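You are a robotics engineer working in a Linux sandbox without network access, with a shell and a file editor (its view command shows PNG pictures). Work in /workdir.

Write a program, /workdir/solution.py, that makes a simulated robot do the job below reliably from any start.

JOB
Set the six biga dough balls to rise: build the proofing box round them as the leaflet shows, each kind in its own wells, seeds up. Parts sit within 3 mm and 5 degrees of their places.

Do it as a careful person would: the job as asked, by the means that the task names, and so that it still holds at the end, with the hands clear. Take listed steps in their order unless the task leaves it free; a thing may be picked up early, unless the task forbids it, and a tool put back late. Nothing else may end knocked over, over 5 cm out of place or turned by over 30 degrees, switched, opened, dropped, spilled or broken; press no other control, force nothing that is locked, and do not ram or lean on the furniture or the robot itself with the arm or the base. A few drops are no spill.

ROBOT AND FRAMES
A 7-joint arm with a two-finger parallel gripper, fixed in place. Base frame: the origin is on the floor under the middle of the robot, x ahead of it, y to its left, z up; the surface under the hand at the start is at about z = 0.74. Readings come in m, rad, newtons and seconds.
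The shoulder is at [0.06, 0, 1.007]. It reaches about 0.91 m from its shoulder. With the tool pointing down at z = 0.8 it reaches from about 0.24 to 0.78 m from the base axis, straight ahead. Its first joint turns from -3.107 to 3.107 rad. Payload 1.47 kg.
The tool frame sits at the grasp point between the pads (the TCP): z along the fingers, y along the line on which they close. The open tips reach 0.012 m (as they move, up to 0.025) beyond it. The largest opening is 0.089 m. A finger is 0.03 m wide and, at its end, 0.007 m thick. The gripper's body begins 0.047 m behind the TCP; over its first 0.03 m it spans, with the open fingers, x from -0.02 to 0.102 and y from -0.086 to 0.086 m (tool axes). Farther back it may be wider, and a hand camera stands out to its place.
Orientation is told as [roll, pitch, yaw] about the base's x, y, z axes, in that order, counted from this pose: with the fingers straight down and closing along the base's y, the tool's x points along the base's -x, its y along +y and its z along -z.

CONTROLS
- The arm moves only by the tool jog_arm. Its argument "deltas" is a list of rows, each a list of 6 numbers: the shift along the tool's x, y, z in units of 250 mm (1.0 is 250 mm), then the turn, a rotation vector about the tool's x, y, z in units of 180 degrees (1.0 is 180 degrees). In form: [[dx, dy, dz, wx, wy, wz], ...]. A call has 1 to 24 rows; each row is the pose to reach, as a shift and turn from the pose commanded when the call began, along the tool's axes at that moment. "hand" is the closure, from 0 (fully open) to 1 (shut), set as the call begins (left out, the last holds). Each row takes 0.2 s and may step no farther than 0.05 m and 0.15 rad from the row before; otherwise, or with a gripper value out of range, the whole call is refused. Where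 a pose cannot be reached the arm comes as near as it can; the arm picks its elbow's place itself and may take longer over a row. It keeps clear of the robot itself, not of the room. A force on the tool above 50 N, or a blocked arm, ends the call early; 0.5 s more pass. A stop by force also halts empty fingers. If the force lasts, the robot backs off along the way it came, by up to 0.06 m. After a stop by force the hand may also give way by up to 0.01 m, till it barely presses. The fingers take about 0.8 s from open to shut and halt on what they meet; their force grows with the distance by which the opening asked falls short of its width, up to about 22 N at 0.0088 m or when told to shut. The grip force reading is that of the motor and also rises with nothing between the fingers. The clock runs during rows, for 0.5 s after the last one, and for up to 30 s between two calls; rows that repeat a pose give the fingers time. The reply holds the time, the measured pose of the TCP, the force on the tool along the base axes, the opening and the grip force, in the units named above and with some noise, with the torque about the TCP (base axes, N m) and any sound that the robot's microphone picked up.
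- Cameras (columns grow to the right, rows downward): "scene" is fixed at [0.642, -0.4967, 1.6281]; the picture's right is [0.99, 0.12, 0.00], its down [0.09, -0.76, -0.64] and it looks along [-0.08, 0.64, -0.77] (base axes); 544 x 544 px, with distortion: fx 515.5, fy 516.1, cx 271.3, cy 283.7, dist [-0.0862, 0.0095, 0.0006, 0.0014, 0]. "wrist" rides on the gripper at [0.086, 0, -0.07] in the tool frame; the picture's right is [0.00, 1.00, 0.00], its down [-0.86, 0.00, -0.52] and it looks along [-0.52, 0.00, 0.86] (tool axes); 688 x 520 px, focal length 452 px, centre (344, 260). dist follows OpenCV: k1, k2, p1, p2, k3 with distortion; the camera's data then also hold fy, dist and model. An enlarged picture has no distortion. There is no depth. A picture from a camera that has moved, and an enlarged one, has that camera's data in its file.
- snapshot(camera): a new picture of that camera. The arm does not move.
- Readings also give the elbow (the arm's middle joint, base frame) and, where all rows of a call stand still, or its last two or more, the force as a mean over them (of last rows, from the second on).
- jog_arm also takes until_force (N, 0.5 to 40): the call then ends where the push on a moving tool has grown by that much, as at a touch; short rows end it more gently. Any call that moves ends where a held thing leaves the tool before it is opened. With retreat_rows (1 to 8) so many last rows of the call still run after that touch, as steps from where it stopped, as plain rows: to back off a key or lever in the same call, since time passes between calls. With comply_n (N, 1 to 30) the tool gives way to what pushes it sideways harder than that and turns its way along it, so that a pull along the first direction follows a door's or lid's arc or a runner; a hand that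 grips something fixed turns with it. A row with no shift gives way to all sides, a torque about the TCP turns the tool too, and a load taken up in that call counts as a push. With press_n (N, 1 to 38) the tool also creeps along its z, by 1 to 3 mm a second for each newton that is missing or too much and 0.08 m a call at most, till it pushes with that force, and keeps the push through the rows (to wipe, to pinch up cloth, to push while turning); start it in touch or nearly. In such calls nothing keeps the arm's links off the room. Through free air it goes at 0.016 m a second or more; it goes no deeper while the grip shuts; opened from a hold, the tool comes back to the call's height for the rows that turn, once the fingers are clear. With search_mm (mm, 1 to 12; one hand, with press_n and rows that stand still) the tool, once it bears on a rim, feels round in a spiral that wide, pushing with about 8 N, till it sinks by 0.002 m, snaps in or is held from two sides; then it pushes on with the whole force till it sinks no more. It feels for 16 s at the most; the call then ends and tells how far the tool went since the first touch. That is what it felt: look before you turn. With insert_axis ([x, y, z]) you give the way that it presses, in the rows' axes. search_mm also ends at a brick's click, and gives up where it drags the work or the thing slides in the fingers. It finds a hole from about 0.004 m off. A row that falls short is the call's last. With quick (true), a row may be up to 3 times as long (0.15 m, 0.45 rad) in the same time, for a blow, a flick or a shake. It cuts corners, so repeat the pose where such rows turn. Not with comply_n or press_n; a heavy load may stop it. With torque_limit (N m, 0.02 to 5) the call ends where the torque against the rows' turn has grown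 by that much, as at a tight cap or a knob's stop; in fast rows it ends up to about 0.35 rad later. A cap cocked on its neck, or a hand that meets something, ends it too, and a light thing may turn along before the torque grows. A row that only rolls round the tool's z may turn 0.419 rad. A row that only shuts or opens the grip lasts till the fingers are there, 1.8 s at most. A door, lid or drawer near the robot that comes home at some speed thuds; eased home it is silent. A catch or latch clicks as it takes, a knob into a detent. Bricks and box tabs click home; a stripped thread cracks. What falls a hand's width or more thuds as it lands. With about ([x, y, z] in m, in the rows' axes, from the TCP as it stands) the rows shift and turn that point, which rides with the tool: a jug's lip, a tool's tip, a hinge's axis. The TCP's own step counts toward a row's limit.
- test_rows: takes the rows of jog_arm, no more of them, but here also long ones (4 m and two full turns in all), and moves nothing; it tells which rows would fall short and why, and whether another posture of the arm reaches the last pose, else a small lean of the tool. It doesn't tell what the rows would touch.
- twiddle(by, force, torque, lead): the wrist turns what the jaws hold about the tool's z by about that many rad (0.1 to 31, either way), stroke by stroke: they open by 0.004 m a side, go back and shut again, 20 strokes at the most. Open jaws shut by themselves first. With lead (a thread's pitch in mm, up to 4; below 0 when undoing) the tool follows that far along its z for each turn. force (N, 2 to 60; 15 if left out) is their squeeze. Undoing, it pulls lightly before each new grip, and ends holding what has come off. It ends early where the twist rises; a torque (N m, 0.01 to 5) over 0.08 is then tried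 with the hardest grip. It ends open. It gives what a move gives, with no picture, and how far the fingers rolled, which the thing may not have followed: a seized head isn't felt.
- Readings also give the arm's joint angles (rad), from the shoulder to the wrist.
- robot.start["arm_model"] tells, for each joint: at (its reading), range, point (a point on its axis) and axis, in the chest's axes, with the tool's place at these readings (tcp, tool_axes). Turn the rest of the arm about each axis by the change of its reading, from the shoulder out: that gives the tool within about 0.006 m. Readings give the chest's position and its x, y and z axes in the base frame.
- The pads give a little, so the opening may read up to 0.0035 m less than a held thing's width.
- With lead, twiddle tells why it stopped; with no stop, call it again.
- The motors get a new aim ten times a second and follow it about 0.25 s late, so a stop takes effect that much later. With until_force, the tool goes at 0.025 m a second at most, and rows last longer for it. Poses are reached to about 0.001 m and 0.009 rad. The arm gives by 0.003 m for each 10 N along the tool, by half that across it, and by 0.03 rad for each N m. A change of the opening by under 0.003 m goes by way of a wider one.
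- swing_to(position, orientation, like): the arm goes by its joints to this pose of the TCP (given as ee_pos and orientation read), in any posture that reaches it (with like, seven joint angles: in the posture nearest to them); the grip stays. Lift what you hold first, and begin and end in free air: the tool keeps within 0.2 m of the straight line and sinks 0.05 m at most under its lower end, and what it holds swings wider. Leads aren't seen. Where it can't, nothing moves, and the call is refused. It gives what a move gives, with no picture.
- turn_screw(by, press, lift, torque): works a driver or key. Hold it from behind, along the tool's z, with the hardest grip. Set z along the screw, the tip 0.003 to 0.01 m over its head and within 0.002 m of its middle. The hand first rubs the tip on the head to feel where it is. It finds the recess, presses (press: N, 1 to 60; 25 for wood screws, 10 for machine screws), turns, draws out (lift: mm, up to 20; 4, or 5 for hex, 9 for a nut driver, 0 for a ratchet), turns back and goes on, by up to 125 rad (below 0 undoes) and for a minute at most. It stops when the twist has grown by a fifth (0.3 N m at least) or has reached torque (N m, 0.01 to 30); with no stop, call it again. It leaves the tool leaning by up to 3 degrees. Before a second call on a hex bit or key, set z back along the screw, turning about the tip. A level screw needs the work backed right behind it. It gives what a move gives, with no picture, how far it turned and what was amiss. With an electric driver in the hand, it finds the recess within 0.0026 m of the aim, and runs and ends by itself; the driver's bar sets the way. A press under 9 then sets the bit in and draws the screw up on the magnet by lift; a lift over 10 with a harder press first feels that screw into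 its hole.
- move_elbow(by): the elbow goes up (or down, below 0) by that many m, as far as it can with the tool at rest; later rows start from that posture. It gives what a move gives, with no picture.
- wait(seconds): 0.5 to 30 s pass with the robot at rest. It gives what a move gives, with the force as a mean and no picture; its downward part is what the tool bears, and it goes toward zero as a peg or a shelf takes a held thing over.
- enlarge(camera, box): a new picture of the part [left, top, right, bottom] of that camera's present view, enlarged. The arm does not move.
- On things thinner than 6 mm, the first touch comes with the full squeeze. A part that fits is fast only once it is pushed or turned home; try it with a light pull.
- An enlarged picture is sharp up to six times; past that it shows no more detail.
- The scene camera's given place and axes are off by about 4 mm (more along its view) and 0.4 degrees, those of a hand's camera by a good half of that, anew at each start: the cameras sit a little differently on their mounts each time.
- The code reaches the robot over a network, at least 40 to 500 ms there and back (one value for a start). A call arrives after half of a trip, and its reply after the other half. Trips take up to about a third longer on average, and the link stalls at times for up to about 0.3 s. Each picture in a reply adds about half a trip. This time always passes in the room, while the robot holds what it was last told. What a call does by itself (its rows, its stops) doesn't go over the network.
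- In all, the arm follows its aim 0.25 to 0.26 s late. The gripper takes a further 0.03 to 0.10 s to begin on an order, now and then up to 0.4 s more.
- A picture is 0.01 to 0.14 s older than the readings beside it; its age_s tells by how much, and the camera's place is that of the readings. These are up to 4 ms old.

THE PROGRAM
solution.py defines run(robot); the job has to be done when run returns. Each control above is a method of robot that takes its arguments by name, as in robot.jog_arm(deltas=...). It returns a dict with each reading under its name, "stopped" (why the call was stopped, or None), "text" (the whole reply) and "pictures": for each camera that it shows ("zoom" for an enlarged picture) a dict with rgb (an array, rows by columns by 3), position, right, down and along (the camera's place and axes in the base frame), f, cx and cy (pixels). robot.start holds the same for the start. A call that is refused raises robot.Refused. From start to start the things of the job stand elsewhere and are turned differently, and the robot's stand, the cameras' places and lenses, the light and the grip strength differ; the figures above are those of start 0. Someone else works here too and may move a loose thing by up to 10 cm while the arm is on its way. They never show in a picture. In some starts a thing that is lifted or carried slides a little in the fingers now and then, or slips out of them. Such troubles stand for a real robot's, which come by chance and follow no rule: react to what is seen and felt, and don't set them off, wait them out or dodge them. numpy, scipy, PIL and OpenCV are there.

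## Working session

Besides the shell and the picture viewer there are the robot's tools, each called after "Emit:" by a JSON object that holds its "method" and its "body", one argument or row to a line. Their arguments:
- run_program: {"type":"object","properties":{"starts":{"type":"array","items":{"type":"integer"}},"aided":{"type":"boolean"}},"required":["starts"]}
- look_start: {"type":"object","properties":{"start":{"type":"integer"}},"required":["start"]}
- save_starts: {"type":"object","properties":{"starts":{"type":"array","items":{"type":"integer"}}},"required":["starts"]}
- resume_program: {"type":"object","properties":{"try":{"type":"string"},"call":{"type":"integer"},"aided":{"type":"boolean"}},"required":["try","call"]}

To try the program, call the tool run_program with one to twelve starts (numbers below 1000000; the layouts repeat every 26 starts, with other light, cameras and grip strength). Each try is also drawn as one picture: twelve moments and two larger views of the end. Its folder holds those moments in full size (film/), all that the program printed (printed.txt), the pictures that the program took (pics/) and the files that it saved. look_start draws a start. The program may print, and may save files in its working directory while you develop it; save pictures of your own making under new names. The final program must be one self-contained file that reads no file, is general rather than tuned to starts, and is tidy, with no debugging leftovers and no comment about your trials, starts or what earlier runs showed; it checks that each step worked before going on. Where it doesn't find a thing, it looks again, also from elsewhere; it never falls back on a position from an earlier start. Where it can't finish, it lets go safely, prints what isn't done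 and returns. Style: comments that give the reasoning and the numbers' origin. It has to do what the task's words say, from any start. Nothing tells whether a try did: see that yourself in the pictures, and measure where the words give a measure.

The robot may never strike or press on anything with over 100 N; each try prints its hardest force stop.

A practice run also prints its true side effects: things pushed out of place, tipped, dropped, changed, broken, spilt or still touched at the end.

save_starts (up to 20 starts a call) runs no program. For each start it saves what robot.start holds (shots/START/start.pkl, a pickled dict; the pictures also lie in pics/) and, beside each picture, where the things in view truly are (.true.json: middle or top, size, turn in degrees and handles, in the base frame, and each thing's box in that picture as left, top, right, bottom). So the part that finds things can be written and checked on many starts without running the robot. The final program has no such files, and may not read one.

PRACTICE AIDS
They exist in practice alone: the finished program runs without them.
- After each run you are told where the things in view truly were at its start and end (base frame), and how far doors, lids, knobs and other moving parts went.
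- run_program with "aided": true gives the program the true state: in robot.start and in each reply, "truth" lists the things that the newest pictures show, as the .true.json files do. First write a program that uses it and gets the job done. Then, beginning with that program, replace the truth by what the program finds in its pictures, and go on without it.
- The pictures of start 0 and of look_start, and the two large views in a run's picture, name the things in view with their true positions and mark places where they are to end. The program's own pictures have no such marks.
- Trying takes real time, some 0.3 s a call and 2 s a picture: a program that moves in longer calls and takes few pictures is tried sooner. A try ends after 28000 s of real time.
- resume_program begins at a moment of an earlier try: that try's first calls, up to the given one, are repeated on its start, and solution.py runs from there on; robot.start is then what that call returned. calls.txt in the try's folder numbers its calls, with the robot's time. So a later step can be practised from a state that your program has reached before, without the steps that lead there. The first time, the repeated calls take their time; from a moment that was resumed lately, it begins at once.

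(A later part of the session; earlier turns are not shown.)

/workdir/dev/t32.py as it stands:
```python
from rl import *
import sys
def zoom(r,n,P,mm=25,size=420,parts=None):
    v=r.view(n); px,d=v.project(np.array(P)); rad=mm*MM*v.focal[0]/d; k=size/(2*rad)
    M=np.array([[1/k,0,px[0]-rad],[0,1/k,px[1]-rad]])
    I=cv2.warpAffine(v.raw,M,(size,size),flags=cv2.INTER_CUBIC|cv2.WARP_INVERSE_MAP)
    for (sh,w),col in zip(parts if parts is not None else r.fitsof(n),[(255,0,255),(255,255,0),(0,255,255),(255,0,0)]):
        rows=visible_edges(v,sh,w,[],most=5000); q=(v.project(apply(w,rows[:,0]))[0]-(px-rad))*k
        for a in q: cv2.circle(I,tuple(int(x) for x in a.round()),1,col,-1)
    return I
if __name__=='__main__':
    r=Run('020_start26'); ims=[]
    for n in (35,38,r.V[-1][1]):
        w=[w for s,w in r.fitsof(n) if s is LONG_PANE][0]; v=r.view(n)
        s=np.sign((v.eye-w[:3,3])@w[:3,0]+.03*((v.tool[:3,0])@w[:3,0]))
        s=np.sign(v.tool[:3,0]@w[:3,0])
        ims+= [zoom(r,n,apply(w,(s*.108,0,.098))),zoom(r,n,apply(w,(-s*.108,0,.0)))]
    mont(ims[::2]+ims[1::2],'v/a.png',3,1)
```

```bash
cd /workdir/dev; cat src/80_skills.py
```

```text
# --------------------------------------------------------------------------------------
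# Choosing grips
# --------------------------------------------------------------------------------------

APPROACH_PLAY = 10 * MM     # the fingers come down this much wider than the part
RELEASE_PLAY = 4 * MM       # and leave this much wider, as there is little room in the box
LAST_STRETCH = 0.04         # so far they come and go along their own direction


class Planner(Watcher):
    def reaches(self, tool):
        """Whether the arm can work at this pose and lift a part from there."""
        if any(self.arm.posture(p, 0.16) is None for p in (tool, raised(tool, 0.03))):
            return False
        lifted = self.arm.within_reach(at_height(tool, self.ceiling() + 0.1))
        return all(self.arm.posture(p) is not None for p in (backed(tool, LAST_STRETCH), lifted))

    def effort(self, tool, gap, cloud, limit):
        """How awkward it is to bring the hand to this pose; inf where it is over limit."""
        lean = lean_of(tool)
        least = 4 * MM / max(limit - 3 * lean ** 2, 1e-6)       # the room that limit asks for
        least = max(least, 1.0 * MM)
        if lean > 60 * DEG or least > 12 * MM:
            return np.inf
        room = min(self.room(tool, gap, cloud), 12 * MM)
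        if room < least or not self.reaches(tool):
            return np.inf
        near = backed(tool, LAST_STRETCH)
        top = self.aloft(backed(near, 0.02), gap, False)
        for p in [backed(tool, LAST_STRETCH / 2), near, *Arm.line(near, top)]:
            room = min(room, self.room(p, gap, cloud))
            if room < least:
                return np.inf
        return np.inf if self.arm.posture(top) is None else 4 * MM / room + 3 * lean ** 2

    def best_place(self, thing, in_hand, width, places, limit=99):
        """Of the places, with all the turns that leave the part the same, the easiest."""
        best, chosen = limit, None
        for place in places:
            cloud = self.obstacles(thing, place)
            for turned in thing.kind.turns:
                tool = place @ turned @ inverse(in_hand)
                cost = self.effort(tool, width + RELEASE_PLAY, cloud, best - 0.01)
                if cost < best:
                    best, chosen = cost, place @ turned
        return best, chosen

    def choose_grip(self, thing, where, places, grips=None):
        """The grip that is easiest both for taking a thing at where and for setting it down
        at one of the places, or None."""
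        cloud, placing, best, chosen = self.obstacles(thing, where), {}, 99, None
        grips = thing.kind.grips if grips is None else grips
        for grip in sorted(grips, key=lambda g: g.cost + lean_of(where @ g.taking)):
            # Grips that differ only by a turn that leaves the part the same set it down alike.
            alike = min(tuple((t @ grip.tool).round(4).flat) for t in thing.kind.turns)
            limit = best - grip.cost - placing.get(alike, 0.33) - 0.01
            cost = self.effort(where @ grip.taking, grip.width + APPROACH_PLAY, cloud, limit)
            if cost < limit:
                if alike not in placing:
                    placing[alike] = self.best_place(thing, inverse(grip.tool), grip.width,
                                                     places, best)[0]
                if grip.cost + cost + placing[alike] < best:
                    best, chosen = grip.cost + cost + placing[alike], grip
        return chosen

    def resting_places(self, thing, goal):
        """Places on the bare table, in easy reach, from which a thing can be taken to goal."""
        spots = self.table[::7]
        spots = spots[np.abs(np.hypot(*(spots - self.arm.pivots[0, :2]).T) - 0.48) < 0.1]
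        sides = ConvexHull(self.table).equations
        room = np.minimum(KDTree(self.obstacles(thing)[:, :2]).query(spots)[0],
                          -(spots @ sides[:, :2].T + sides[:, 2]).max(1))
        x, y = spots[room.argmax()]
        if room.max() < thing.kind.shape.radius + 0.02:
            return []
        if thing.kind is K_THERMOMETER:
            places = list(thermometer_rests(x, y, ways=2))[::2]
        else:
            places = [level(x, y, TABLE, yaw * DEG) for yaw in range(0, 180, 30)]
        return [place for place in places if self.choose_grip(thing, place, [goal])]


# --------------------------------------------------------------------------------------
# Taking and setting down
# --------------------------------------------------------------------------------------

class Bump(Trouble):
    """The hand touched something where all should be free."""


class Unseen(Trouble):
    """The camera does not find the part in the fingers."""


class Builder(Planner):
    def creep(self, goal, step=0.02):
        """A straight move near other things. A light touch ends it, and the hand goes back."""
        start = self.arm.aim
        stop = self.arm.jog(Arm.line(start, goal, step) + [goal], until_force=4)
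        if stop and distance(self.arm.tool, goal) > 2.5 * MM:
            self.arm.move(start, step=0.02)
            raise Bump("the hand touched something on its way")

    def grasp(self, thing, grip):
        """Closes the hand on a thing, measuring its place twice on the way down."""
        arm, gap = self.arm, grip.width + APPROACH_PLAY
        self.rise()
        if abs(arm.asked_gap - gap) > 1 * MM:
            arm.set_gap(gap)
        self.travel(self.aloft(backed(thing.where @ grip.taking, LAST_STRETCH + 0.02), gap, False))
        views = [self.picture()]
        self.refit(thing, views)
        self.creep(backed(thing.where @ grip.taking, LAST_STRETCH))
        views.append(self.picture())
        self.refit(thing, views, 3 * MM)
        self.creep(thing.where @ grip.taking, 5 * MM)
        self.shut_on(thing, grip)

    def take(self, thing, grip):
        arm = self.arm
        self.grasp(thing, grip)
        self.held, self.grip = thing, grip
        self.in_hand = inverse(arm.tool) @ thing.where @ grip.taking @ inverse(grip.tool)
        self.taken_from, thing.host, thing.seat = thing.where, None, None
        arm.move(raised(arm.aim, 0.03), step=0.012)
        self.rise()
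        self.see_load(6 * MM)

    def shut_on(self, thing, grip):
        """Hard parts get the full grip. Dough gets about half: the force grows with the
        opening asked falling short of the width, by 2.5 N a millimetre."""
        arm, soft = self.arm, thing.kind.shape is BALL
        arm.set_gap(grip.width - (6 if soft else 20) * MM)
        if soft and arm.gap < grip.width - 2 * MM:
            arm.set_gap(arm.gap - 5.5 * MM)
        if not self.holds() or not -(12 if soft else 4.5) * MM < arm.gap - grip.width < 3 * MM:
            note("shut to", arm.gap / MM)
            self.open_and_leave(max(grip.width, arm.gap) + APPROACH_PLAY)
            raise Missing(thing)

    def holds(self):
        return self.arm.gap > self.arm.asked_gap + 1.2 * MM

    def open_and_leave(self, gap):
        self.arm.set_gap(gap)
        self.held = None
        self.arm.move(backed(self.arm.aim, LAST_STRETCH), step=0.015)
        self.rise()

    def see_load(self, reach):
        """Takes a picture and measures in it how the part sits in the fingers."""
        view, kind = self.picture(), self.held.kind
        view.load, last = [], view.tool @ self.in_hand
        pads = view.tool @ pose((0, 0, tip_depth(view.gap) - 10 * MM))

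        def measure(slid, swung):
            """A match from one first guess, rated lower the less likely its movement is."""
            guess = raised(pads @ pose(axes=turn((0, swung * DEG, 0))) @ inverse(pads) @ last, -slid * MM)
            if kind.shape is BALL:
                found = search(BALL, guess, [view], kind.hand_slack[:3], axes=pads[:3, :3])
            else:
                found = fit(kind.shape, guess, [view], kind.hand_slack, reach, frame=pads)
            moved = found.where @ inverse(last)
            shift = (apply(moved, pads[:3, 3]) - pads[:3, 3]) / MM
            doubt = np.linalg.norm(shift * (1, 1, 0.2)) + 0.4 * np.linalg.norm(turn_vector(moved)) / DEG
            return found.support - 0.01 * doubt, found

        # It may have slid down between the pads, or swung about the line that joins them.
        rated = [measure(0, 0)]
        for swings, enough in (((0,), 0.85), ((-5, 5), 0.7), ((-28, -22, -16, -10, 10, 16, 22, 28), 0.5)):
            if max(score for score, _ in rated) < enough and not (kind.shape is BALL and any(swings)):
                rated += [measure(slid, swung) for slid in (0, 4, 8, 12) for swung in swings]
        found = max(rated, key=lambda r: r[0])[1]
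        if not self.holds() or found.support < 0.3:
            raise Unseen(f"the {kind.name} is not seen in the hand")
        self.in_hand, view.load = inverse(view.tool) @ found.where, [(kind.shape, found.where)]
        return view

    def height_over(self, place):
        return (self.arm.tool @ self.in_hand)[2, 3] - place[2, 3]

    def sink(self, depth, step, force=3):
        """Goes straight down until the load touches; returns whether it did."""
        count = max(int(np.ceil(depth / step)), 1)
        stop = self.arm.jog([raised(self.arm.aim, -depth * (k + 1) / count) for k in range(count)],
                            until_force=force)
        if not self.holds():
            raise Trouble(f"the {self.held.kind.name} slipped out")
        return bool(stop)

    def enter(self, place, entry):
        """Lowers the load from just over the seat's rim to just under it, if it will go."""
        arm, free = self.arm, self.arm.feel()
        rim = raised(arm.aim, entry - self.height_over(place))
        for sweep in range(3):
            touched = self.sink(arm.aim[2, 3] - rim[2, 3] + 3 * MM, 1 * MM)
            push = arm.feel() - free
            note("entry", touched, push, push[3:] @ place[:3, 1], (self.height_over(place) - entry) / MM)
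            if not touched and push[2] < 1.5 and abs(push[3:] @ place[:3, 1]) < 0.1:
                return True
            if sweep < 2:
                # Caught on the rim: lean on it lightly and sweep across the slot.
                size = (1 + 0.5 * sweep) * MM
                arm.jog([shifted(rim, place[:3, :3] @ (x * size, y * size, -1.5 * MM))
                         for x in (0, 1, -1) for y in (0, 1, 2, 1, 0, -1, -2, -1)][1:]
                        + [raised(rim, -1.5 * MM)])
        return False

    def bed(self, place, unsure):
        """Lowers the load until it rests, slowly over the last stretch; returns how far it
        then is above its place. A pane rubs in its slots, so it is pushed harder."""
        force = 7 if self.held.kind in PANES else 3
        for _ in range(5):
            before = self.height_over(place)
            if not (before - unsure > 5 * MM and self.sink(before - unsure, 5 * MM, force)):
                self.sink(self.height_over(place) + 3 * MM, 1 * MM, force)
            left = self.height_over(place)
            note("left", left / MM)
            if left < unsure - 2 * MM or left > before - 1 * MM:
                break
        return left

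    def centre(self, place):
        """The arm wanders by a millimetre or so as it sinks. Where no seat guides the load,
        it is lifted a little and set down again if that has happened."""
        for _ in range(2):
            miss = (place - self.arm.tool @ self.in_hand)[:3, 3] * (1, 1, 0)
            note("centre", miss / MM)
            if np.linalg.norm(miss) < 1.2 * MM:
                return
            up = raised(self.arm.aim, 2 * MM)
            self.arm.move(up, shifted(up, whole_steps(miss, SHIFT_STEP)))
            self.sink(4 * MM, 1 * MM)

    def let_go(self, place):
        self.relocate(self.held, place)
        self.open_and_leave(self.grip.width + RELEASE_PLAY)

    def easiest(self, places):
        place = self.best_place(self.held, self.in_hand, self.grip.width, places)[1]
        if place is None:
            raise Trouble(f"the {self.held.kind.name} cannot be set down as it is held")
        return place

    def lay_down(self, places):
        """Puts the load down on the table, at one of the places."""
        place = self.easiest(places)
        self.travel(self.aloft(place @ inverse(self.in_hand), self.arm.gap, True))
        self.see_load(6 * MM)
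        self.creep(raised(place, 0.02) @ inverse(self.in_hand))
        self.bed(place, 12 * MM)
        self.let_go(place)

    def set_down(self, host, seat):
        """Sets the load in a seat of host. Load and host are measured in the same pictures,
        so the arm's own errors, a millimetre or so, drop out."""
        arm, thing, kind = self.arm, self.held, self.held.kind
        place = self.easiest([host.where @ seat])
        turned = inverse(host.where) @ place
        # A ball that lay askew hangs lower than it seems to.
        unsure = (11 if kind.shape is BALL else 5) * MM
        over = raised(turned, kind.entry + unsure)
        # The camera looks back under the hand, so from beyond the seat it sees more of host.
        above = self.aloft(place @ inverse(self.in_hand), arm.gap, True)
        self.travel(shifted(above, 0.05 * unit(above[:3, 0] * (1, 1, 0))))
        from_above = self.see_load(6 * MM)
        self.refit(host, [from_above], 5 * MM, HOST_SLACK)
        # The picture tells least well how far the load is from the camera, so further tries
        # are made a little nearer and farther.
        for aside in np.array([0, 1, -1]) * kind.doubt:
            tool = host.where @ over @ inverse(self.in_hand)
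            arm.move(at_height(tool, arm.aim[2, 3]))
            self.creep(tool)
            close = self.picture() if kind.shape is BALL else self.see_load(3 * MM)
            self.refit(host, [from_above, close], 3 * MM, HOST_SLACK)
            tool = host.where @ over @ inverse(self.in_hand)
            arm.settle(shifted(tool, aside * unit(tool[:3, 0] * (1, 1, 0))), self.in_hand[:3, 3])
            start, place = arm.aim, host.where @ turned
            if kind.entry == 0 or self.enter(place, kind.entry):
                # With half of its stem in the hole, the thermometer slides home by itself.
                allowed = kind.entry / 2 if kind is K_THERMOMETER else unsure - 2 * MM
                if self.bed(place, unsure) < allowed:
                    if kind.entry == 0 or kind is K_LID:
                        self.centre(place)
                    thing.host, thing.seat = host, seat
                    return self.let_go(place)
            arm.move(start, step=0.02)
        raise Trouble(f"the {kind.name} does not go in")
```

```bash
cd /workdir/dev; cat src/90_job.py x_debug.py x_run.py build.py
```

```text
# --------------------------------------------------------------------------------------
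# The job
# --------------------------------------------------------------------------------------

def seat_at(x, y, z, yaw=0):
    return level(x * MM, y * MM, z * MM, yaw * DEG)


def well(column, row):
    return seat_at(column * WELL_X, row * WELL_Y, WELL_FLOOR)


# The leaflet's steps as (part, what takes it, its seat there). The tile goes in before the
# rails of the same step, which would leave the fingers no room.
STEPS = [(K_TILE, K_BASE, seat_at(0, 0, PLATE_TOP)),
         (K_RAIL, K_BASE, seat_at(0, 50, PLATE_TOP)), (K_RAIL, K_BASE, seat_at(0, -50, PLATE_TOP)),
         (K_PAN, K_BASE, seat_at(0, 0, PLATE_TOP + 20)),
         (FLOURED, K_PAN, well(0, 1)), (FLOURED, K_PAN, well(0, -1)),
         (POPPY, K_PAN, well(1, 1)), (POPPY, K_PAN, well(-1, -1)),
         (FLAX, K_PAN, well(-1, 1)), (FLAX, K_PAN, well(1, -1)),
         (K_LONG, K_BASE, seat_at(0, 85.5, PLATE_TOP)),
         (K_LONG, K_BASE, seat_at(0, -85.5, PLATE_TOP)),
         (K_SHORT, K_BASE, seat_at(115.5, 0, PLATE_TOP, 90)),
         (K_SHORT, K_BASE, seat_at(-115.5, 0, PLATE_TOP, 90)),
         (K_LID, K_BASE, seat_at(0, 0, POST_TOP - 8)),
         (K_THERMOMETER, K_LID, seat_at(0, 0, KNOB_TOP - 58.5))]


class Job(Builder):
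    drawn = 0.0                             # how far the pane stand has been drawn nearer

    def set_stand(self):
        """A pane can only be drawn straight out of its slot, and an upright hand may not
        reach the far ones. Then the stand is slid nearer by its nearest pane, and slid back
        before the last panes leave it."""
        arm = self.arm
        panes = [t for t in self.things if t.kind in PANES and not t.host and not t.lost]
        handle = min(panes, key=lambda t: arm.bearing(t.where[:3, 3])[1])
        inward = turn(UP * yaw_of(handle.where))[:, 1]
        inward *= np.sign(inward @ (arm.pivots[0] - handle.where[:3, 3]))

        def grips(pane, drawn):
            where = shifted(pane.where, inward * (drawn - self.drawn))
            return [grip for grip in pane.kind.grips if self.reaches(where @ grip.tool)]

        needed = next((d for d in np.arange(0, 0.13, 0.01) if all(grips(t, d) for t in panes)), 0)
        if needed > self.drawn + 2 * MM or (needed < self.drawn - 0.015 and len(panes) <= 2):
            needed += 5 * MM * (needed > 0)
            grip = self.choose_grip(handle, handle.where, [handle.where], grips(handle, needed))
            if not grip:
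                raise Bump("there is no way to slide the pane stand")
            self.grasp(handle, grip)
            start = arm.tool
            arm.jog(Arm.line(arm.aim, shifted(arm.aim, inward * (needed - self.drawn)), 5 * MM),
                    until_force=15)
            slid = inward @ (arm.tool - start)[:3, 3]
            note("slid", slid / MM, needed / MM)
            self.drawn += slid
            for thing in panes + [self.one(K_RACK)]:
                thing.where = shifted(thing.where, inward * slid)
            self.open_and_leave(grip.width + APPROACH_PLAY)

    def fetch(self, kind, host, seat):
        """Takes a part of this kind, in a grip in which it can be set in its seat. Where
        there is none, the part is first laid down in a handier way."""
        goal = host.where @ seat
        loose = [t for t in self.things if t.kind is kind and not t.lost]
        loose = [t for t in loose if t.seat is seat] or [t for t in loose if not t.host]
        # One that has fallen into the box goes first. The outer panes go before the inner
        # ones, as the stand tips and jams when its last pane is drawn from an end.
        loose.sort(key=lambda t: (distance(t.where, host.where) > 0.13,
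                                  -distance(t.where, self.one(K_RACK).where)))
        if kind in PANES and loose and not loose[0].host:
            self.set_stand()
        for thing in loose:
            grip = self.choose_grip(thing, thing.where, [goal])
            if grip:
                return self.take(thing, grip)
        for thing in loose:
            places = self.resting_places(thing, goal)
            grip = self.choose_grip(thing, thing.where, places)
            if grip:
                self.take(thing, grip)
                self.lay_down(places)
                raise Missing(thing)
        raise Bump(f"there is no way to take the {kind.name}")

    def misfit(self, thing, views):
        """What is wrong with how a part sits, if anything, with a margin on the 3 mm and 5 degrees."""
        self.refit(thing.host, views, 3 * MM, HOST_SLACK)
        place = thing.host.where @ thing.seat
        slack = thing.kind.rest_slack * (1, 1, 3 * (len(views) > 1), 1, 1, 1)
        self.refit(thing, views, slack=slack)
        off = inverse(place) @ thing.where
        skew = abs(wrap(yaw_of(off), np.pi)) if len(thing.kind.turns) == 2 else 0
        note("check", off[:3, 3] / MM, skew / DEG, tilt_of(off) / DEG)
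        if np.hypot(*off[:2, 3]) > 2.3 * MM or abs(off[2, 3]) > 2.5 * MM or skew > 2 * DEG:
            return f"the {thing.kind.name} lies {np.linalg.norm(off[:3, 3]) / MM:.1f} mm off"

    def check(self, thing):
        """Looks whether the part lies in its place: from where the hand is and, if that
        leaves a doubt, from two sides."""
        place = thing.where
        try:
            if not self.misfit(thing, [self.picture()]):
                return
        except Missing as trouble:
            trouble.thing.lost = False
        self.relocate(thing, place)
        middle = apply(place, thing.kind.shape.middle)
        facing = self.arm.bearing(middle)[0] + np.pi
        fault = self.misfit(thing, [self.look_at(middle, 0.28, facing + side, CAMERA_LEAN - 20 * DEG)
                                    for side in (-1.2, 1.2)])
        if fault:
            raise Trouble(fault)

    def recover(self, trouble):
        print(f"Trying again: {trouble}.")
        note("TROUBLE", trouble)
        if self.held and not self.holds():
            thing, self.held = self.held, None
            thing.where, thing.lost = at_height(self.arm.tool @ self.in_hand, TABLE), True
        if self.lacking():
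            self.look_round(self.lacking()[0].where[:3, 3])
        elif isinstance(trouble, Bump):
            self.take_stock()

    def put(self, kind, host, seat):
        for _ in range(6):
            try:
                if not self.held:
                    self.fetch(kind, host, seat)
                thing = self.held
                self.set_down(host, seat)
                return self.check(thing)
            except Trouble as trouble:
                self.recover(trouble)
        raise Trouble(f"the {kind.name} is not in its place")


import pickle, time, traceback
LOG = []
def note(*a):
    def f(x):
        if isinstance(x, (np.ndarray, list, tuple)):
            try: return np.array2string(np.asarray(x, float), precision=2, suppress_small=True, separator=',').replace(' ', '')
            except Exception: return str(x)
        if isinstance(x, float): return '%.4g' % x
        return str(x)
    with open('log.txt', 'a') as o: o.write(' '.join(f(x) for x in a) + '\n')
SHAPES = {id(v): k for k, v in list(globals().items()) if isinstance(v, Shape)}
_fit = fit
def fit(shape, where, views, slack, *a, **k):
    r = _fit(shape, where, views, slack, *a, **k)
    fr = k.get('frame', a[2] if len(a) > 2 else None)
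    fr = where if fr is None else fr
    d = inverse(fr) @ r.where @ inverse(where) @ fr
    if not QUIET:
        note('  fit', SHAPES.get(id(shape)), [getattr(v, 'n', -1) for v in views], 'd', d[:3, 3] / MM, turn_vector(d) / MM, 'sup %.2f %.2f' % (r.support, r.firm), 'at', r.where[:3, 3] / MM, '%.2f' % (yaw_of(r.where) / DEG))
        LOG.append(('fit', SHAPES.get(id(shape)), where, r.where, [getattr(v, 'n', -1) for v in views], views[0].lens.fix.copy(), r.support, fr, slack))
    return r
_search = search
def search(shape, where, views, spans, *a, **k):
    r = _search(shape, where, views, spans, *a, **k)
    if not QUIET:
        note('  search', SHAPES.get(id(shape)), [getattr(v, 'n', -1) for v in views], 'd', (r.where - where)[:3, 3] / MM, 'sup %.2f %.2f' % (r.support, r.firm), 'at', r.where[:3, 3] / MM)
        LOG.append(('fit', SHAPES.get(id(shape)), where, r.where, [getattr(v, 'n', -1) for v in views], views[0].lens.fix.copy(), r.support, where, spans))
    return r
QUIET = False
class Spy:
    def __init__(s, robot):
        s.r, s.n, s.start, s.Refused, s.truth = robot, 0, robot.start, robot.Refused, {}
        s.keep(robot.start)
        if 'arm_model' not in s.start: note('no arm model'); s.start = {**s.start, 'arm_model': MODEL}
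    def keep(s, r):
        for t in r.get('truth', []): s.truth[(t['name'], tuple(np.round(t['centre'], 2)))] = t
    def __getattr__(s, name):
        def call(**k):
            s.n += 1
            r = getattr(s.r, name)(**k); s.keep(r); s.last = r
            if name in ('snapshot', 'enlarge'): note('#%d' % s.n, name, k)
            else:
                o = {a: b for a, b in k.items() if a not in ('deltas', 'like', 'position', 'orientation')}
                extra = [l for l in r['text'].split('\n') if any(w in l.lower() for w in ('sound', 'heard', 'short', 'left the', 'thud', 'click'))]
                note('#%d' % s.n, '%.1f' % r['clock'], name, len(k.get('deltas', [])), o or '', np.array(r['ee_pos']) / MM, 'F', r['force'], r['moment'], 'gap %.1f/%.0fN' % (r['finger_gap'] / MM, r['gripper_force']), 'q3 %.2f' % r['joint angles'][2], (r['stopped'] or '')[:70], *extra)
            return r
        return call
_picture = Cell.picture
def picture(self, *a, **k):
    v = _picture(self, *a, **k); v.n = self.robot.n; v.truth = self.robot.last.get('truth')
    LOG.append(('view', v.n, v.tool, v.gap, v.truth))
    return v
Cell.picture = picture
def dump():
    pickle.dump(LOG, open('log.pkl', 'wb'))
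def save(c, n):
    si = lambda t: [k for k, s in enumerate(STEPS) if s[2] is t.seat]
    st = dict(n=n, call=c.robot.n, clock=c.arm.reading['clock'], fix=c.lens.fix, cast=c.lens.cast, aim=c.arm.aim, asked=c.arm.asked_gap, table=c.table[::5].astype(np.float16), ee=c.robot.start['ee_pos'],
              model=(c.arm.rest, c.arm.rest_tool, c.arm.pivots, c.arm.axes, c.arm.limits),
              things=[(t.kind.name, t.where, c.things.index(t.host) if t.host else -1, si(t), t.lost) for t in c.things])
    LOG.append(('state', st)); dump()
def restore(c, st):
    a = c.arm; a.rest, a.rest_tool, a.pivots, a.axes, a.limits = st["model"]
    c.lens.fix, c.lens.cast, c.table = st['fix'], st['cast'], st['table'].astype(float); c.arm.aim = st['aim']; c.arm.asked_gap = st['asked']
    for t, (k, w, h, si, lost) in zip(c.things, st['things']):
        t.where, t.host, t.seat, t.lost = w, c.things[h] if h >= 0 else None, STEPS[si[0]][2] if si else None, lost
def resume(c):
    restore(c, STATE); c.robot.n = STATE['call'] - 1; c.robot.start = {**c.robot.start, 'ee_pos': STATE['ee']}
    return STATE['n']
def run(robot):
    robot = Spy(robot)
    try: job(robot)
    except Exception: print(traceback.format_exc()[-700:])
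    dump()
def job(robot):
    c = Job(robot); first = 0
    if robot.start['clock'] > 1:
        first = resume(c)
    else:
        views = c.take_stock(); LOG.append(('nsurvey', len(views)))
        c.calibrate(views)
        print('lost', [t.kind.name for t in c.things if t.lost])
    LOG.append(('lens', c.lens.fix))
    for n, (k, hk, seat) in list(enumerate(STEPS))[first:LAST]:
        if n in SKIP: continue
        note('=====', n, k.name, 'after call', robot.n); save(c, n)
        c.put(k, c.one(hk), seat)
    save(c, LAST)
LAST = 16; SKIP = ()
import glob,sys
def build(extra=(),out='/workdir/solution.py',skip=()):
    fs=[f for f in sorted(glob.glob('/workdir/dev/src/*.py')) if not any(s in f for s in skip)]
    open(out,'w').write(''.join(open(f).read() for f in fs+list(extra)).rstrip('\n')+'\n')
if __name__=='__main__':
    build(sys.argv[1:]); build((),'/workdir/dev/S.py')
```

View /workdir/start0/pics/000_scene.png

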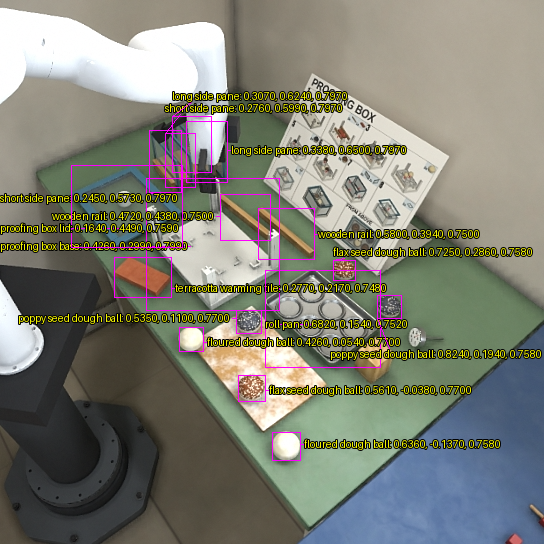

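```bash
cd /workdir; ls runs | tail -12; cat dev/inh.py; cat dev/zz.py; cat dev/rl.py; cat dev/tr.sh dev/lg.sh; grep -n "=====\|TROUBLE" runs/024_start53/log.txt | head -30
```

```text
022_start26
022_start44
023_start26
023_start33
023_start44
023_start49
024_start52
024_start53
024_start54
024_start56
024_start58
024_start60
from rl import *
import sys
# in-hand poses through a run: position of the part's grip point and pitch, per picture
for run in sys.argv[1:]:
    r=Run(run); last=None; out=[]
    for e in r.V:
        fs=[f for f in r.fits if f[4]==[e[1]] and np.linalg.norm(f[7][:3,3]-e[2][:3,3])<.03 and np.allclose(f[7][:3,:3],e[2][:3,:3],atol=1e-6) and f[1]!='BALL']
        if not fs: continue
        f=max(fs,key=lambda f:f[6]); ih=inverse(e[2])@f[3]; g=inverse(e[2])@fs[0][2]
        P=pose((0,0,tip_depth(e[3])-.007)); d=inverse(P)@ih@inverse(g)@P
        print(run,e[1],f[1],'gap %.1f'%(e[3]/MM),d[:3,3]/MM,turn_vector(d)/MM,'%.2f'%f[6],len(fs))
from t32 import *
# zz.py RUN SHAPE mm cols n... : zooms on the best fit of that shape in each view
r=Run(sys.argv[1]); sh=getattr(S,sys.argv[2]); ims=[]
for n in map(int,sys.argv[5:]):
    fs=[e for e in r.fits if e[4] and e[4][-1]==n and e[1]==sys.argv[2]]; e=max(fs,key=lambda e:e[6])
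    oth=[(s,w) for s,w in r.fitsof(n) if s is not sh][-1:]
    I=zoom(r,n,apply(e[3],sh.middle),float(sys.argv[3]),440,[(sh,e[3])]+oth); I=np.clip(I*1.3,0,255).astype(np.uint8); cv2.putText(I,'%d %.2f'%(n,e[6]),(3,14),0,.5,(255,0,0)); ims.append(I)
mont(ims,'v/a.png',int(sys.argv[4]),1)
import pickle,numpy as np,json,glob,os
from dl import *
from S import *
np.set_printoptions(suppress=True,linewidth=200,precision=2)
class Run:
    def __init__(s,d):
        d=glob.glob('runs/'+d+'*')[0] if not os.path.exists(d) else d
        s.dir=d; s.log=pickle.load(open(d+'/log.pkl','rb'))
        s.V=[e for e in s.log if e[0]=='view']; s.fits=[e for e in s.log if e[0]=='fit']
        fs=sorted(glob.glob(d+'/pics/*.png'),key=lambda f:int(os.path.basename(f).split('_')[0]))[-len(s.V):]
        s.file={e[1]:f for e,f in zip(s.V,fs)}; s.e={e[1]:e for e in s.V}
        s.lens=Lens(); L=[e[1] for e in s.log if e[0]=='lens']
        if L: s.lens.fix=L[-1]
    def view(s,n,lens=None):
        e=s.e[n]; p=load(s.file[n]); T=e[2]
        v=View({'pictures':{'w':p},'ee_pos':T[:3,3],'orientation':Rot.from_matrix(T[:3,:3]@FINGERS_DOWN).as_euler('xyz'),'finger_gap':e[3]},'w',lens or s.lens)
        v.raw=p['rgb']; v.n=n; v.truth=e[4]; return v
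    def fitsof(s,n): return [(getattr(S,e[1]),e[3]) for e in s.fits if e[4] and e[4][-1]==n and e[1]]
    def show(s,ns,cols=3,scale=.75,out='v/a.png'):
        ims=[]
        for n in ns:
            I=Image.fromarray(draw(s.view(n),s.fitsof(n))); ImageDraw.Draw(I).text((3,3),'#%d'%n,fill='red'); ims.append(np.array(I))
        mont(ims,out,cols,scale)
if __name__=='__main__':
    import sys
    r=Run(sys.argv[1]); r.show([int(a) for a in sys.argv[4:]],int(sys.argv[2]),float(sys.argv[3]))
#!/bin/bash
# tr.sh RUN k before [width]: the lines before the k-th trouble
f=$(ls -d runs/$1*|head -1)/log.txt; n=$(grep -n TROUBLE $f | sed -n "$2p" | cut -d: -f1)
head -n $n $f | grep -v "snapshot\|^settle" | tail -n $3 | sed -E "s/jog_arm/j/; s/swing_to 0/sw/; s/ q3 [-0-9.]*//; s/\{'hand': ([0-9.]{1,5})[0-9]*\}/h\1/; s/\{'until_force': ([0-9.]*)\}/u\1/; s/stopped in row ([0-9]*): the force.*/TOUCH\1/; s/ +/ /g" | cut -c1-${4:-130}
#!/bin/bash
# lg.sh RUN from to : compact log between two call numbers
awk -v a=$2 -v b=$3 '/^#/{n=substr($1,2)+0} n>=a&&n<=b' runs/$1*/log.txt | grep -v snapshot | sed -E "s/jog_arm/j/; s/ q3 [-0-9.]*//; s/\{'hand': ([0-9.]{1,5})[0-9]*\}/h\1/; s/\{'until_force': ([0-9.]*)\}/u\1/; s/stopped in row ([0-9]*): the force.*/TOUCH\1/" | cut -c1-${4:-150}
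571:===== 0 terracotta warming tile after call 28
610:===== 1 wooden rail after call 52
655:===== 2 wooden rail after call 78
698:===== 3 roll pan after call 105
734:TROUBLE the proofing box base is not where it was
780:TROUBLE the proofing box base is not where it was
865:TROUBLE the roll pan is not seen in the hand
913:TROUBLE the roll pan is not seen in the hand
961:TROUBLE the roll pan is not seen in the hand
1009:TROUBLE the roll pan is not seen in the hand
```

```bash
cd /workdir; for s in 53 54 56 60; do python3 dev/inh.py 024_start$s | grep PAN | head -5; done; dev/lg.sh 024_start53 106 124 | head -70; python3 dev/rl.py 024_start53 3 0.6 109 111 115 120 123
```

```text
024_start53 115 PAN gap 3.2 [-0.76  1.1   0.21] [-23.22   5.19   2.68] 0.88 1
024_start53 120 PAN gap 3.2 [-0.29  1.    2.72] [-35.75  -5.27   0.84] 0.74 5
024_start53 123 PAN gap 3.2 [-0.18 -0.36 -0.18] [-4.52  0.46 -0.27] 0.74 5
024_start53 132 PAN gap 3.2 [ 0.26 -0.4  -0.71] [-9.89 -0.47  0.99] 0.77 5
024_start53 135 PAN gap 3.2 [0.11 0.43 0.19] [ 5.17  0.32 -1.29] 0.75 5
024_start60 106 PAN gap 3.5 [-0.25 -1.25 -0.37] [33.63 -1.06 -0.44] 0.76 5
024_start60 109 PAN gap 3.5 [ 0.24  0.27 -0.37] [-4.83 -2.78  1.33] 0.76 5
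024_start60 112 PAN gap 3.5 [-0.13 -0.21  0.97] [ 2.52  3.59 -2.07] 0.80 5
024_start60 121 PAN gap 3.5 [-0.68  0.07 -0.29] [1.25 1.32 1.41] 0.75 5
024_start60 124 PAN gap 3.5 [ 0.28 -0.01 -0.17] [ 0.67 -3.37 -0.63] 0.82 5
#106 238.2 j 1 h0.864 [524.,-19.8,898.3] F [1.,-0.1,-0.9] [0.02,-0.01,0.] gap 11.9/0N 
#107 244.0 swing_to 0  [637.8,-266.5,898.2] F [-0.1,0.5,0.3] [-0.01,-0.04,0.] gap 11.9/0N 
  fit PAN [108.] d [-0.65,0.04,0.34] [-0.98,2.49,-1.89] sup 0.97 0.93 at [644.08,-338.5,741.07] 5.92
#109 248.7 j 7 u4 [636.8,-267.1,816.2] F [0.4,-0.4,-0.6] [0.01,0.03,0.01] gap 11.9/0N 
  fit PAN [108.,110.] d [0.21,-0.08,0.16] [1.01,3.61,-0.29] sup 0.93 0.86 at [644.3,-338.56,741.23] 5.90
#111 252.0 j 10 u4 [637.2,-267.2,777.1] F [0.,0.4,0.4] [-0.03,0.02,0.01] gap 11.9/0N 
#112 253.3 j 1 h1.0 [637.1,-267.1,777.1] F [0.1,0.8,-1.] [-0.03,-0.23,0.05] gap 2.9/25N 
#113 255.1 j 5  [637.2,-266.9,806.7] F [1.1,0.9,-2.2] [0.12,0.04,0.03] gap 3.2/25N 
#114 257.2 j 7  [636.7,-267.6,910.] F [0.2,1.5,-2.] [0.11,0.03,-0.01] gap 3.2/25N 
  fit PAN [115.] d [-0.78,1.03,0.21] [-23.22,5.19,2.68] sup 0.88 0.86 at [644.25,-337.55,872.39] 5.74
#116 258.9 j 2  [636.5,-267.1,914.2] F [-0.6,-0.6,-1.9] [0.14,0.04,-0.01] gap 3.2/25N 
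#117 260.5 j 2  [636.9,-267.4,943.7] F [-0.5,0.1,-2.6] [0.13,-0.01,0.02] gap 3.2/25N 
#118 264.1 j 13  [400.8,-93.1,940.5] F [-0.4,0.1,-2.2] [0.01,0.09,0.] gap 3.2/25N 
#119 265.2 j 2  [400.5,-92.9,909.5] F [-0.4,-0.4,-2.8] [-0.03,0.15,-0.03] gap 3.2/25N 
  fit PAN [120.] d [-0.22,0.9,2.51] [-37.66,-5.87,0.78] sup 0.74 0.66 at [469.98,-92.51,868.28] 89.43
  fit PAN [120.] d [-0.22,0.9,2.51] [-37.66,-5.87,0.78] sup 0.74 0.66 at [469.98,-92.51,868.28] 89.43
  fit PAN [120.] d [-0.27,0.66,-1.27] [-35.75,-5.27,0.84] sup 0.74 0.66 at [470.03,-92.47,868.2] 89.42
  fit PAN [120.] d [-0.32,0.43,-5.08] [-34.11,-4.72,0.94] sup 0.74 0.66 at [470.09,-92.44,868.13] 89.42
  fit PAN [120.] d [-2.27,-0.18,-6.08] [-29.97,41.09,7.55] sup 0.36 0.34 at [470.67,-92.59,865.45] 88.94
  fit BASE [120.] d [-0.98,-0.03,0.] [0.,0.,1.33] sup 0.56 0.27 at [472.93,-44.12,740.23] 89.50
#121 267.5 j 3  [400.9,-44.,909.3] F [0.2,0.1,-2.] [0.03,0.12,0.02] gap 3.2/26N 
#122 271.8 j 7 u4 [401.9,-44.3,823.9] F [0.4,0.5,-2.1] [0.,0.15,0.03] gap 3.2/26N 
  fit PAN [123.] d [-0.18,-0.38,-0.18] [-4.52,0.46,-0.27] sup 0.74 0.67 at [473.03,-43.53,784.66] 89.54
  fit PAN [123.] d [-0.18,-0.38,-0.18] [-4.52,0.46,-0.27] sup 0.74 0.67 at [473.03,-43.53,784.66] 89.54
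  fit PAN [123.] d [-0.63,-1.06,-4.12] [-36.39,28.98,5.18] sup 0.32 0.26 at [472.51,-44.41,782.41] 89.11
  fit PAN [123.] d [-2.44,-0.7,4.17] [16.14,-22.91,2.88] sup 0.26 0.20 at [474.24,-40.65,773.83] 89.42
  fit PAN [123.] d [0.13,-0.95,-0.91] [-1.52,6.89,0.66] sup 0.21 0.14 at [473.61,-44.17,773.62] 89.47
  fit BASE [120.,123.] d [-0.16,-0.16,0.] [0.,0.,-1.45] sup 0.85 0.00 at [473.08,-44.28,740.23] 89.42
  search BASE [123.] d [0.,-12.,0.] sup 0.29 0.90 at [472.93,-56.12,740.23]
  fit BASE [123.] d [-0.,-0.07,-0.] [0.,0.,-2.06] sup 0.75 0.00 at [472.99,-56.12,740.23] 89.38
TROUBLE the proofing box base is not where it was
#124 274.9 j 6  [401.8,-44.5,913.2] F [0.,0.3,-2.1] [-0.01,0.15,0.03] gap 3.2/25N Traceback (most recent call last):
  File "/workdir/dev/rl.py", line 26, in <module>
    r=Run(sys.argv[1]); r.show([int(a) for a in sys.argv[4:]],int(sys.argv[2]),float(sys.argv[3]))
                        ~~~~~~^^^^^^^^^^^^^^^^^^^^^^^^^^^^^^^^^^^^^^^^^^^^^^^^^^^^^^^^^^^^^^^^^^^^
  File "/workdir/dev/rl.py", line 22, in show
    I=Image.fromarray(draw(s.view(n),s.fitsof(n))); ImageDraw.Draw(I).text((3,3),'#%d'%n,fill='red'); ims.append(np.array(I))
                           ~~~~~~^^^
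  File "/workdir/dev/rl.py", line 15, in view
    e=s.e[n]; p=load(s.file[n]); T=e[2]
      ~~~^^^
KeyError: 109
```

View /workdir/v/a.png

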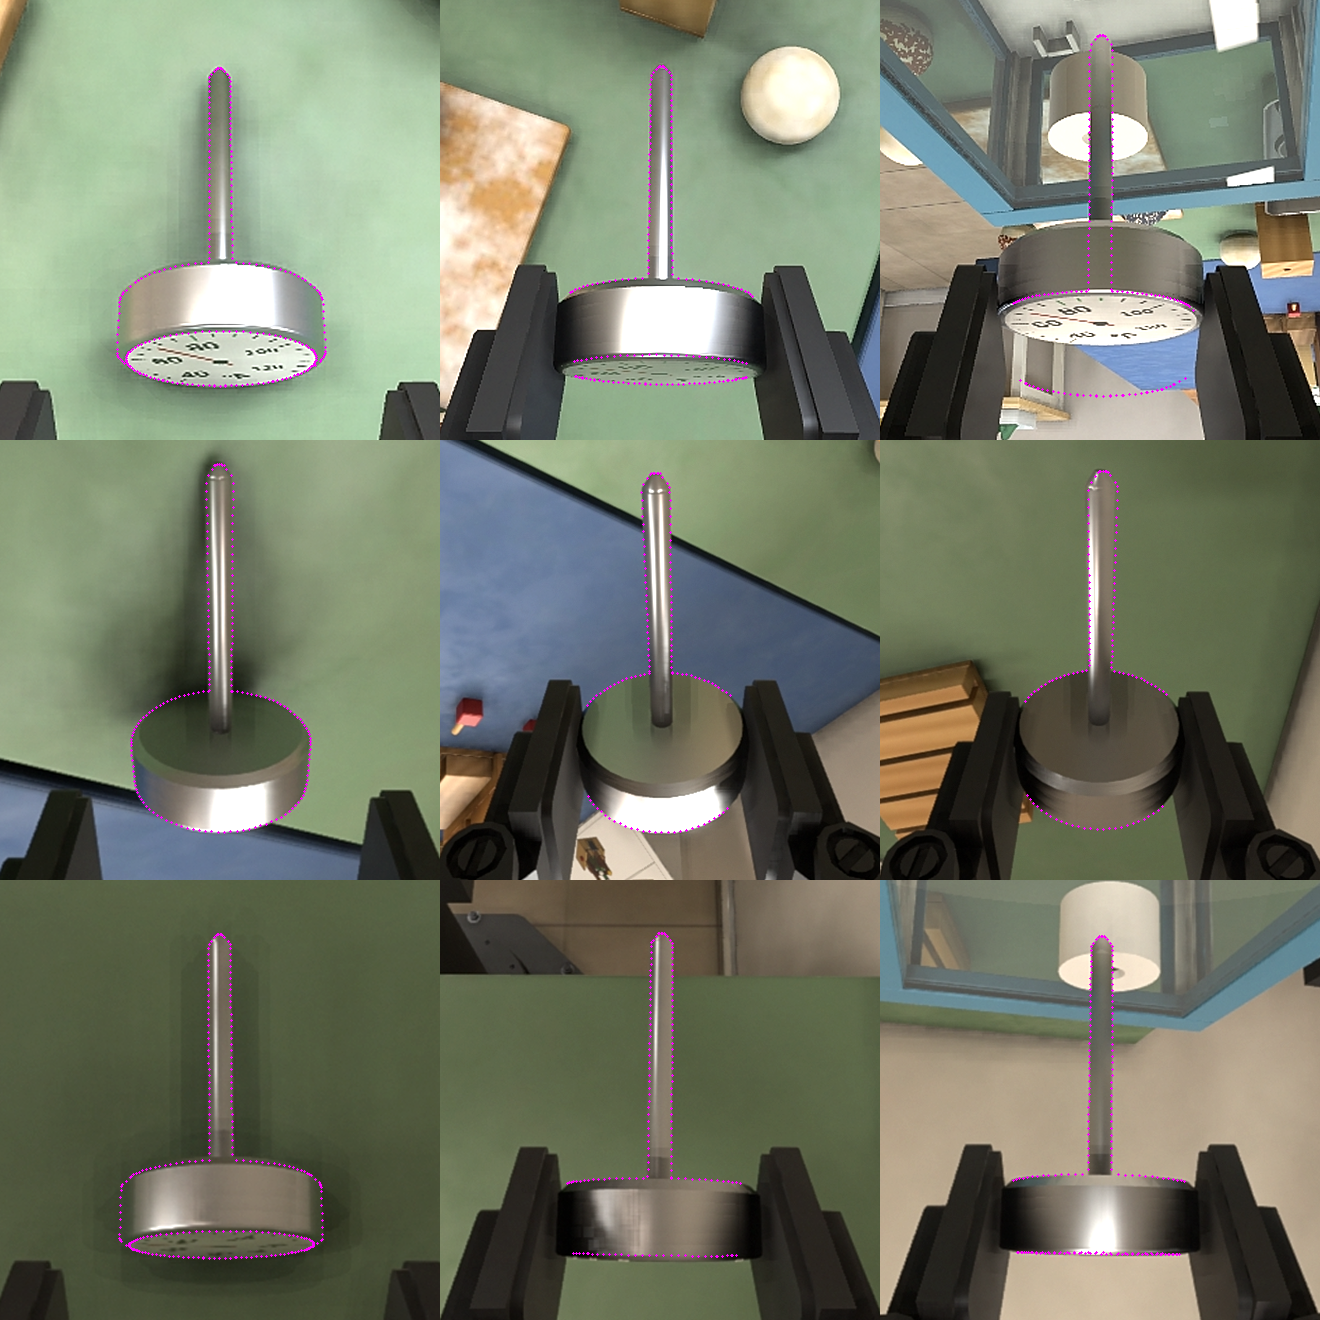

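```bash
cd /workdir; python3 dev/rl.py 024_start53 2 0.9 110 115 120 123
```

```text
(no output)
```

View /workdir/v/a.png

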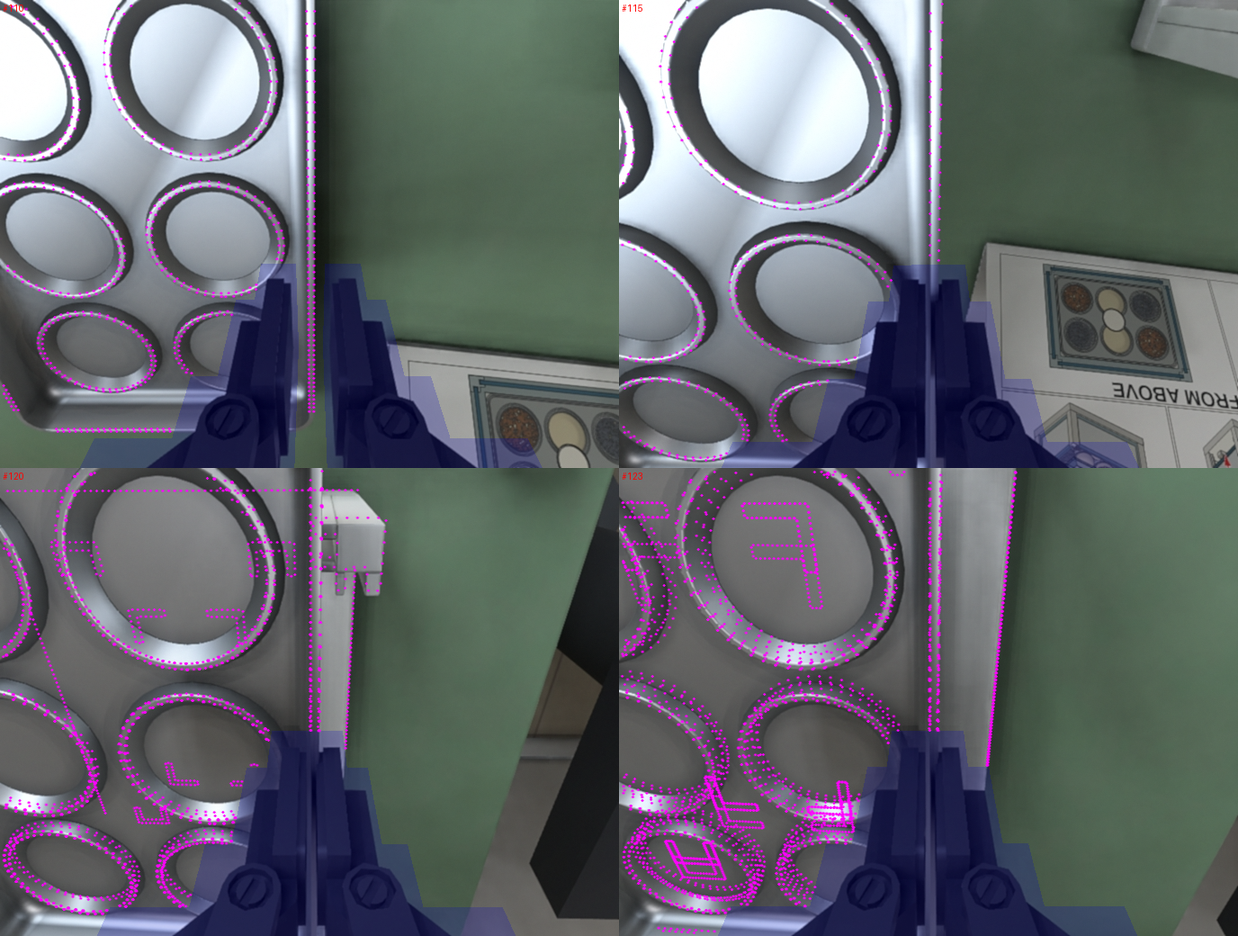

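```bash
cd /workdir; dev/tr.sh 024_start54 1 14; python3 dev/rl.py 024_start54 2 0.9 $(grep -B12 -m1 TROUBLE runs/024_start54/log.txt | grep snapshot | sed -E 's/#([0-9]+).*/\1/' | tail -2 | tr '\n' ' ')
```

```text
#38 114.3 j 5 [315.8,89.5,797.2] F [-0.1,-0.5,-2.5] [0.,-0.02,0.03] gap 53.9/28N 
#39 116.3 j 7 [315.6,89.5,899.5] F [-0.7,0.6,-2.7] [0.,-0.01,0.01] gap 53.9/28N 
 fit TILE [40.] d [0.27,-0.25,0.32] [0.34,-2.05,1.59] sup 1.00 1.00 at [316.29,89.09,872.74] 83.07
#41 122.0 j 20 [436.6,148.2,900.1] F [0.1,0.1,-2.8] [-0.04,0.,0.] gap 53.9/28N 
#42 123.8 j 6 [464.3,160.5,900.4] F [0.8,0.4,-2.1] [0.,0.02,0.] gap 53.9/28N 
 fit TILE [43.] d [-0.27,1.44,0.12] [0.77,-1.44,0.42] sup 1.00 1.00 at [465.1,160.72,873.52] -90.10
 fit BASE [43.] d [-1.02,0.13,0.] [0.,0.,-0.62] sup 0.77 0.55 at [463.63,111.26,740.08] -90.01
#44 125.5 j 3 [462.2,111.2,900.1] F [-0.3,0.1,-2.2] [0.02,-0.01,0.] gap 53.9/28N 
#45 130.4 j 8 u4 [462.1,109.9,798.5] F [0.3,0.7,-2.7] [0.01,-0.01,0.03] gap 53.9/28N 
 fit TILE [46.] d [0.6,-0.21,-0.01] [-0.13,3.89,-2.15] sup 1.00 1.00 at [462.64,110.72,771.63] -90.09
 fit BASE [43.,46.] d [0.,-0.05,0.] [0.,0.,-0.81] sup 0.74 0.17 at [463.58,111.26,740.08] -90.06
 search BASE [46.] d [0.,-4.,0.] sup 0.53 0.79 at [463.63,107.26,740.08]
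 fit BASE [46.] d [-2.89,-0.06,0.17] [0.23,0.02,-1.39] sup 0.72 0.23 at [463.57,110.16,740.25] -90.09
TROUBLE the proofing box base is not where it was
```

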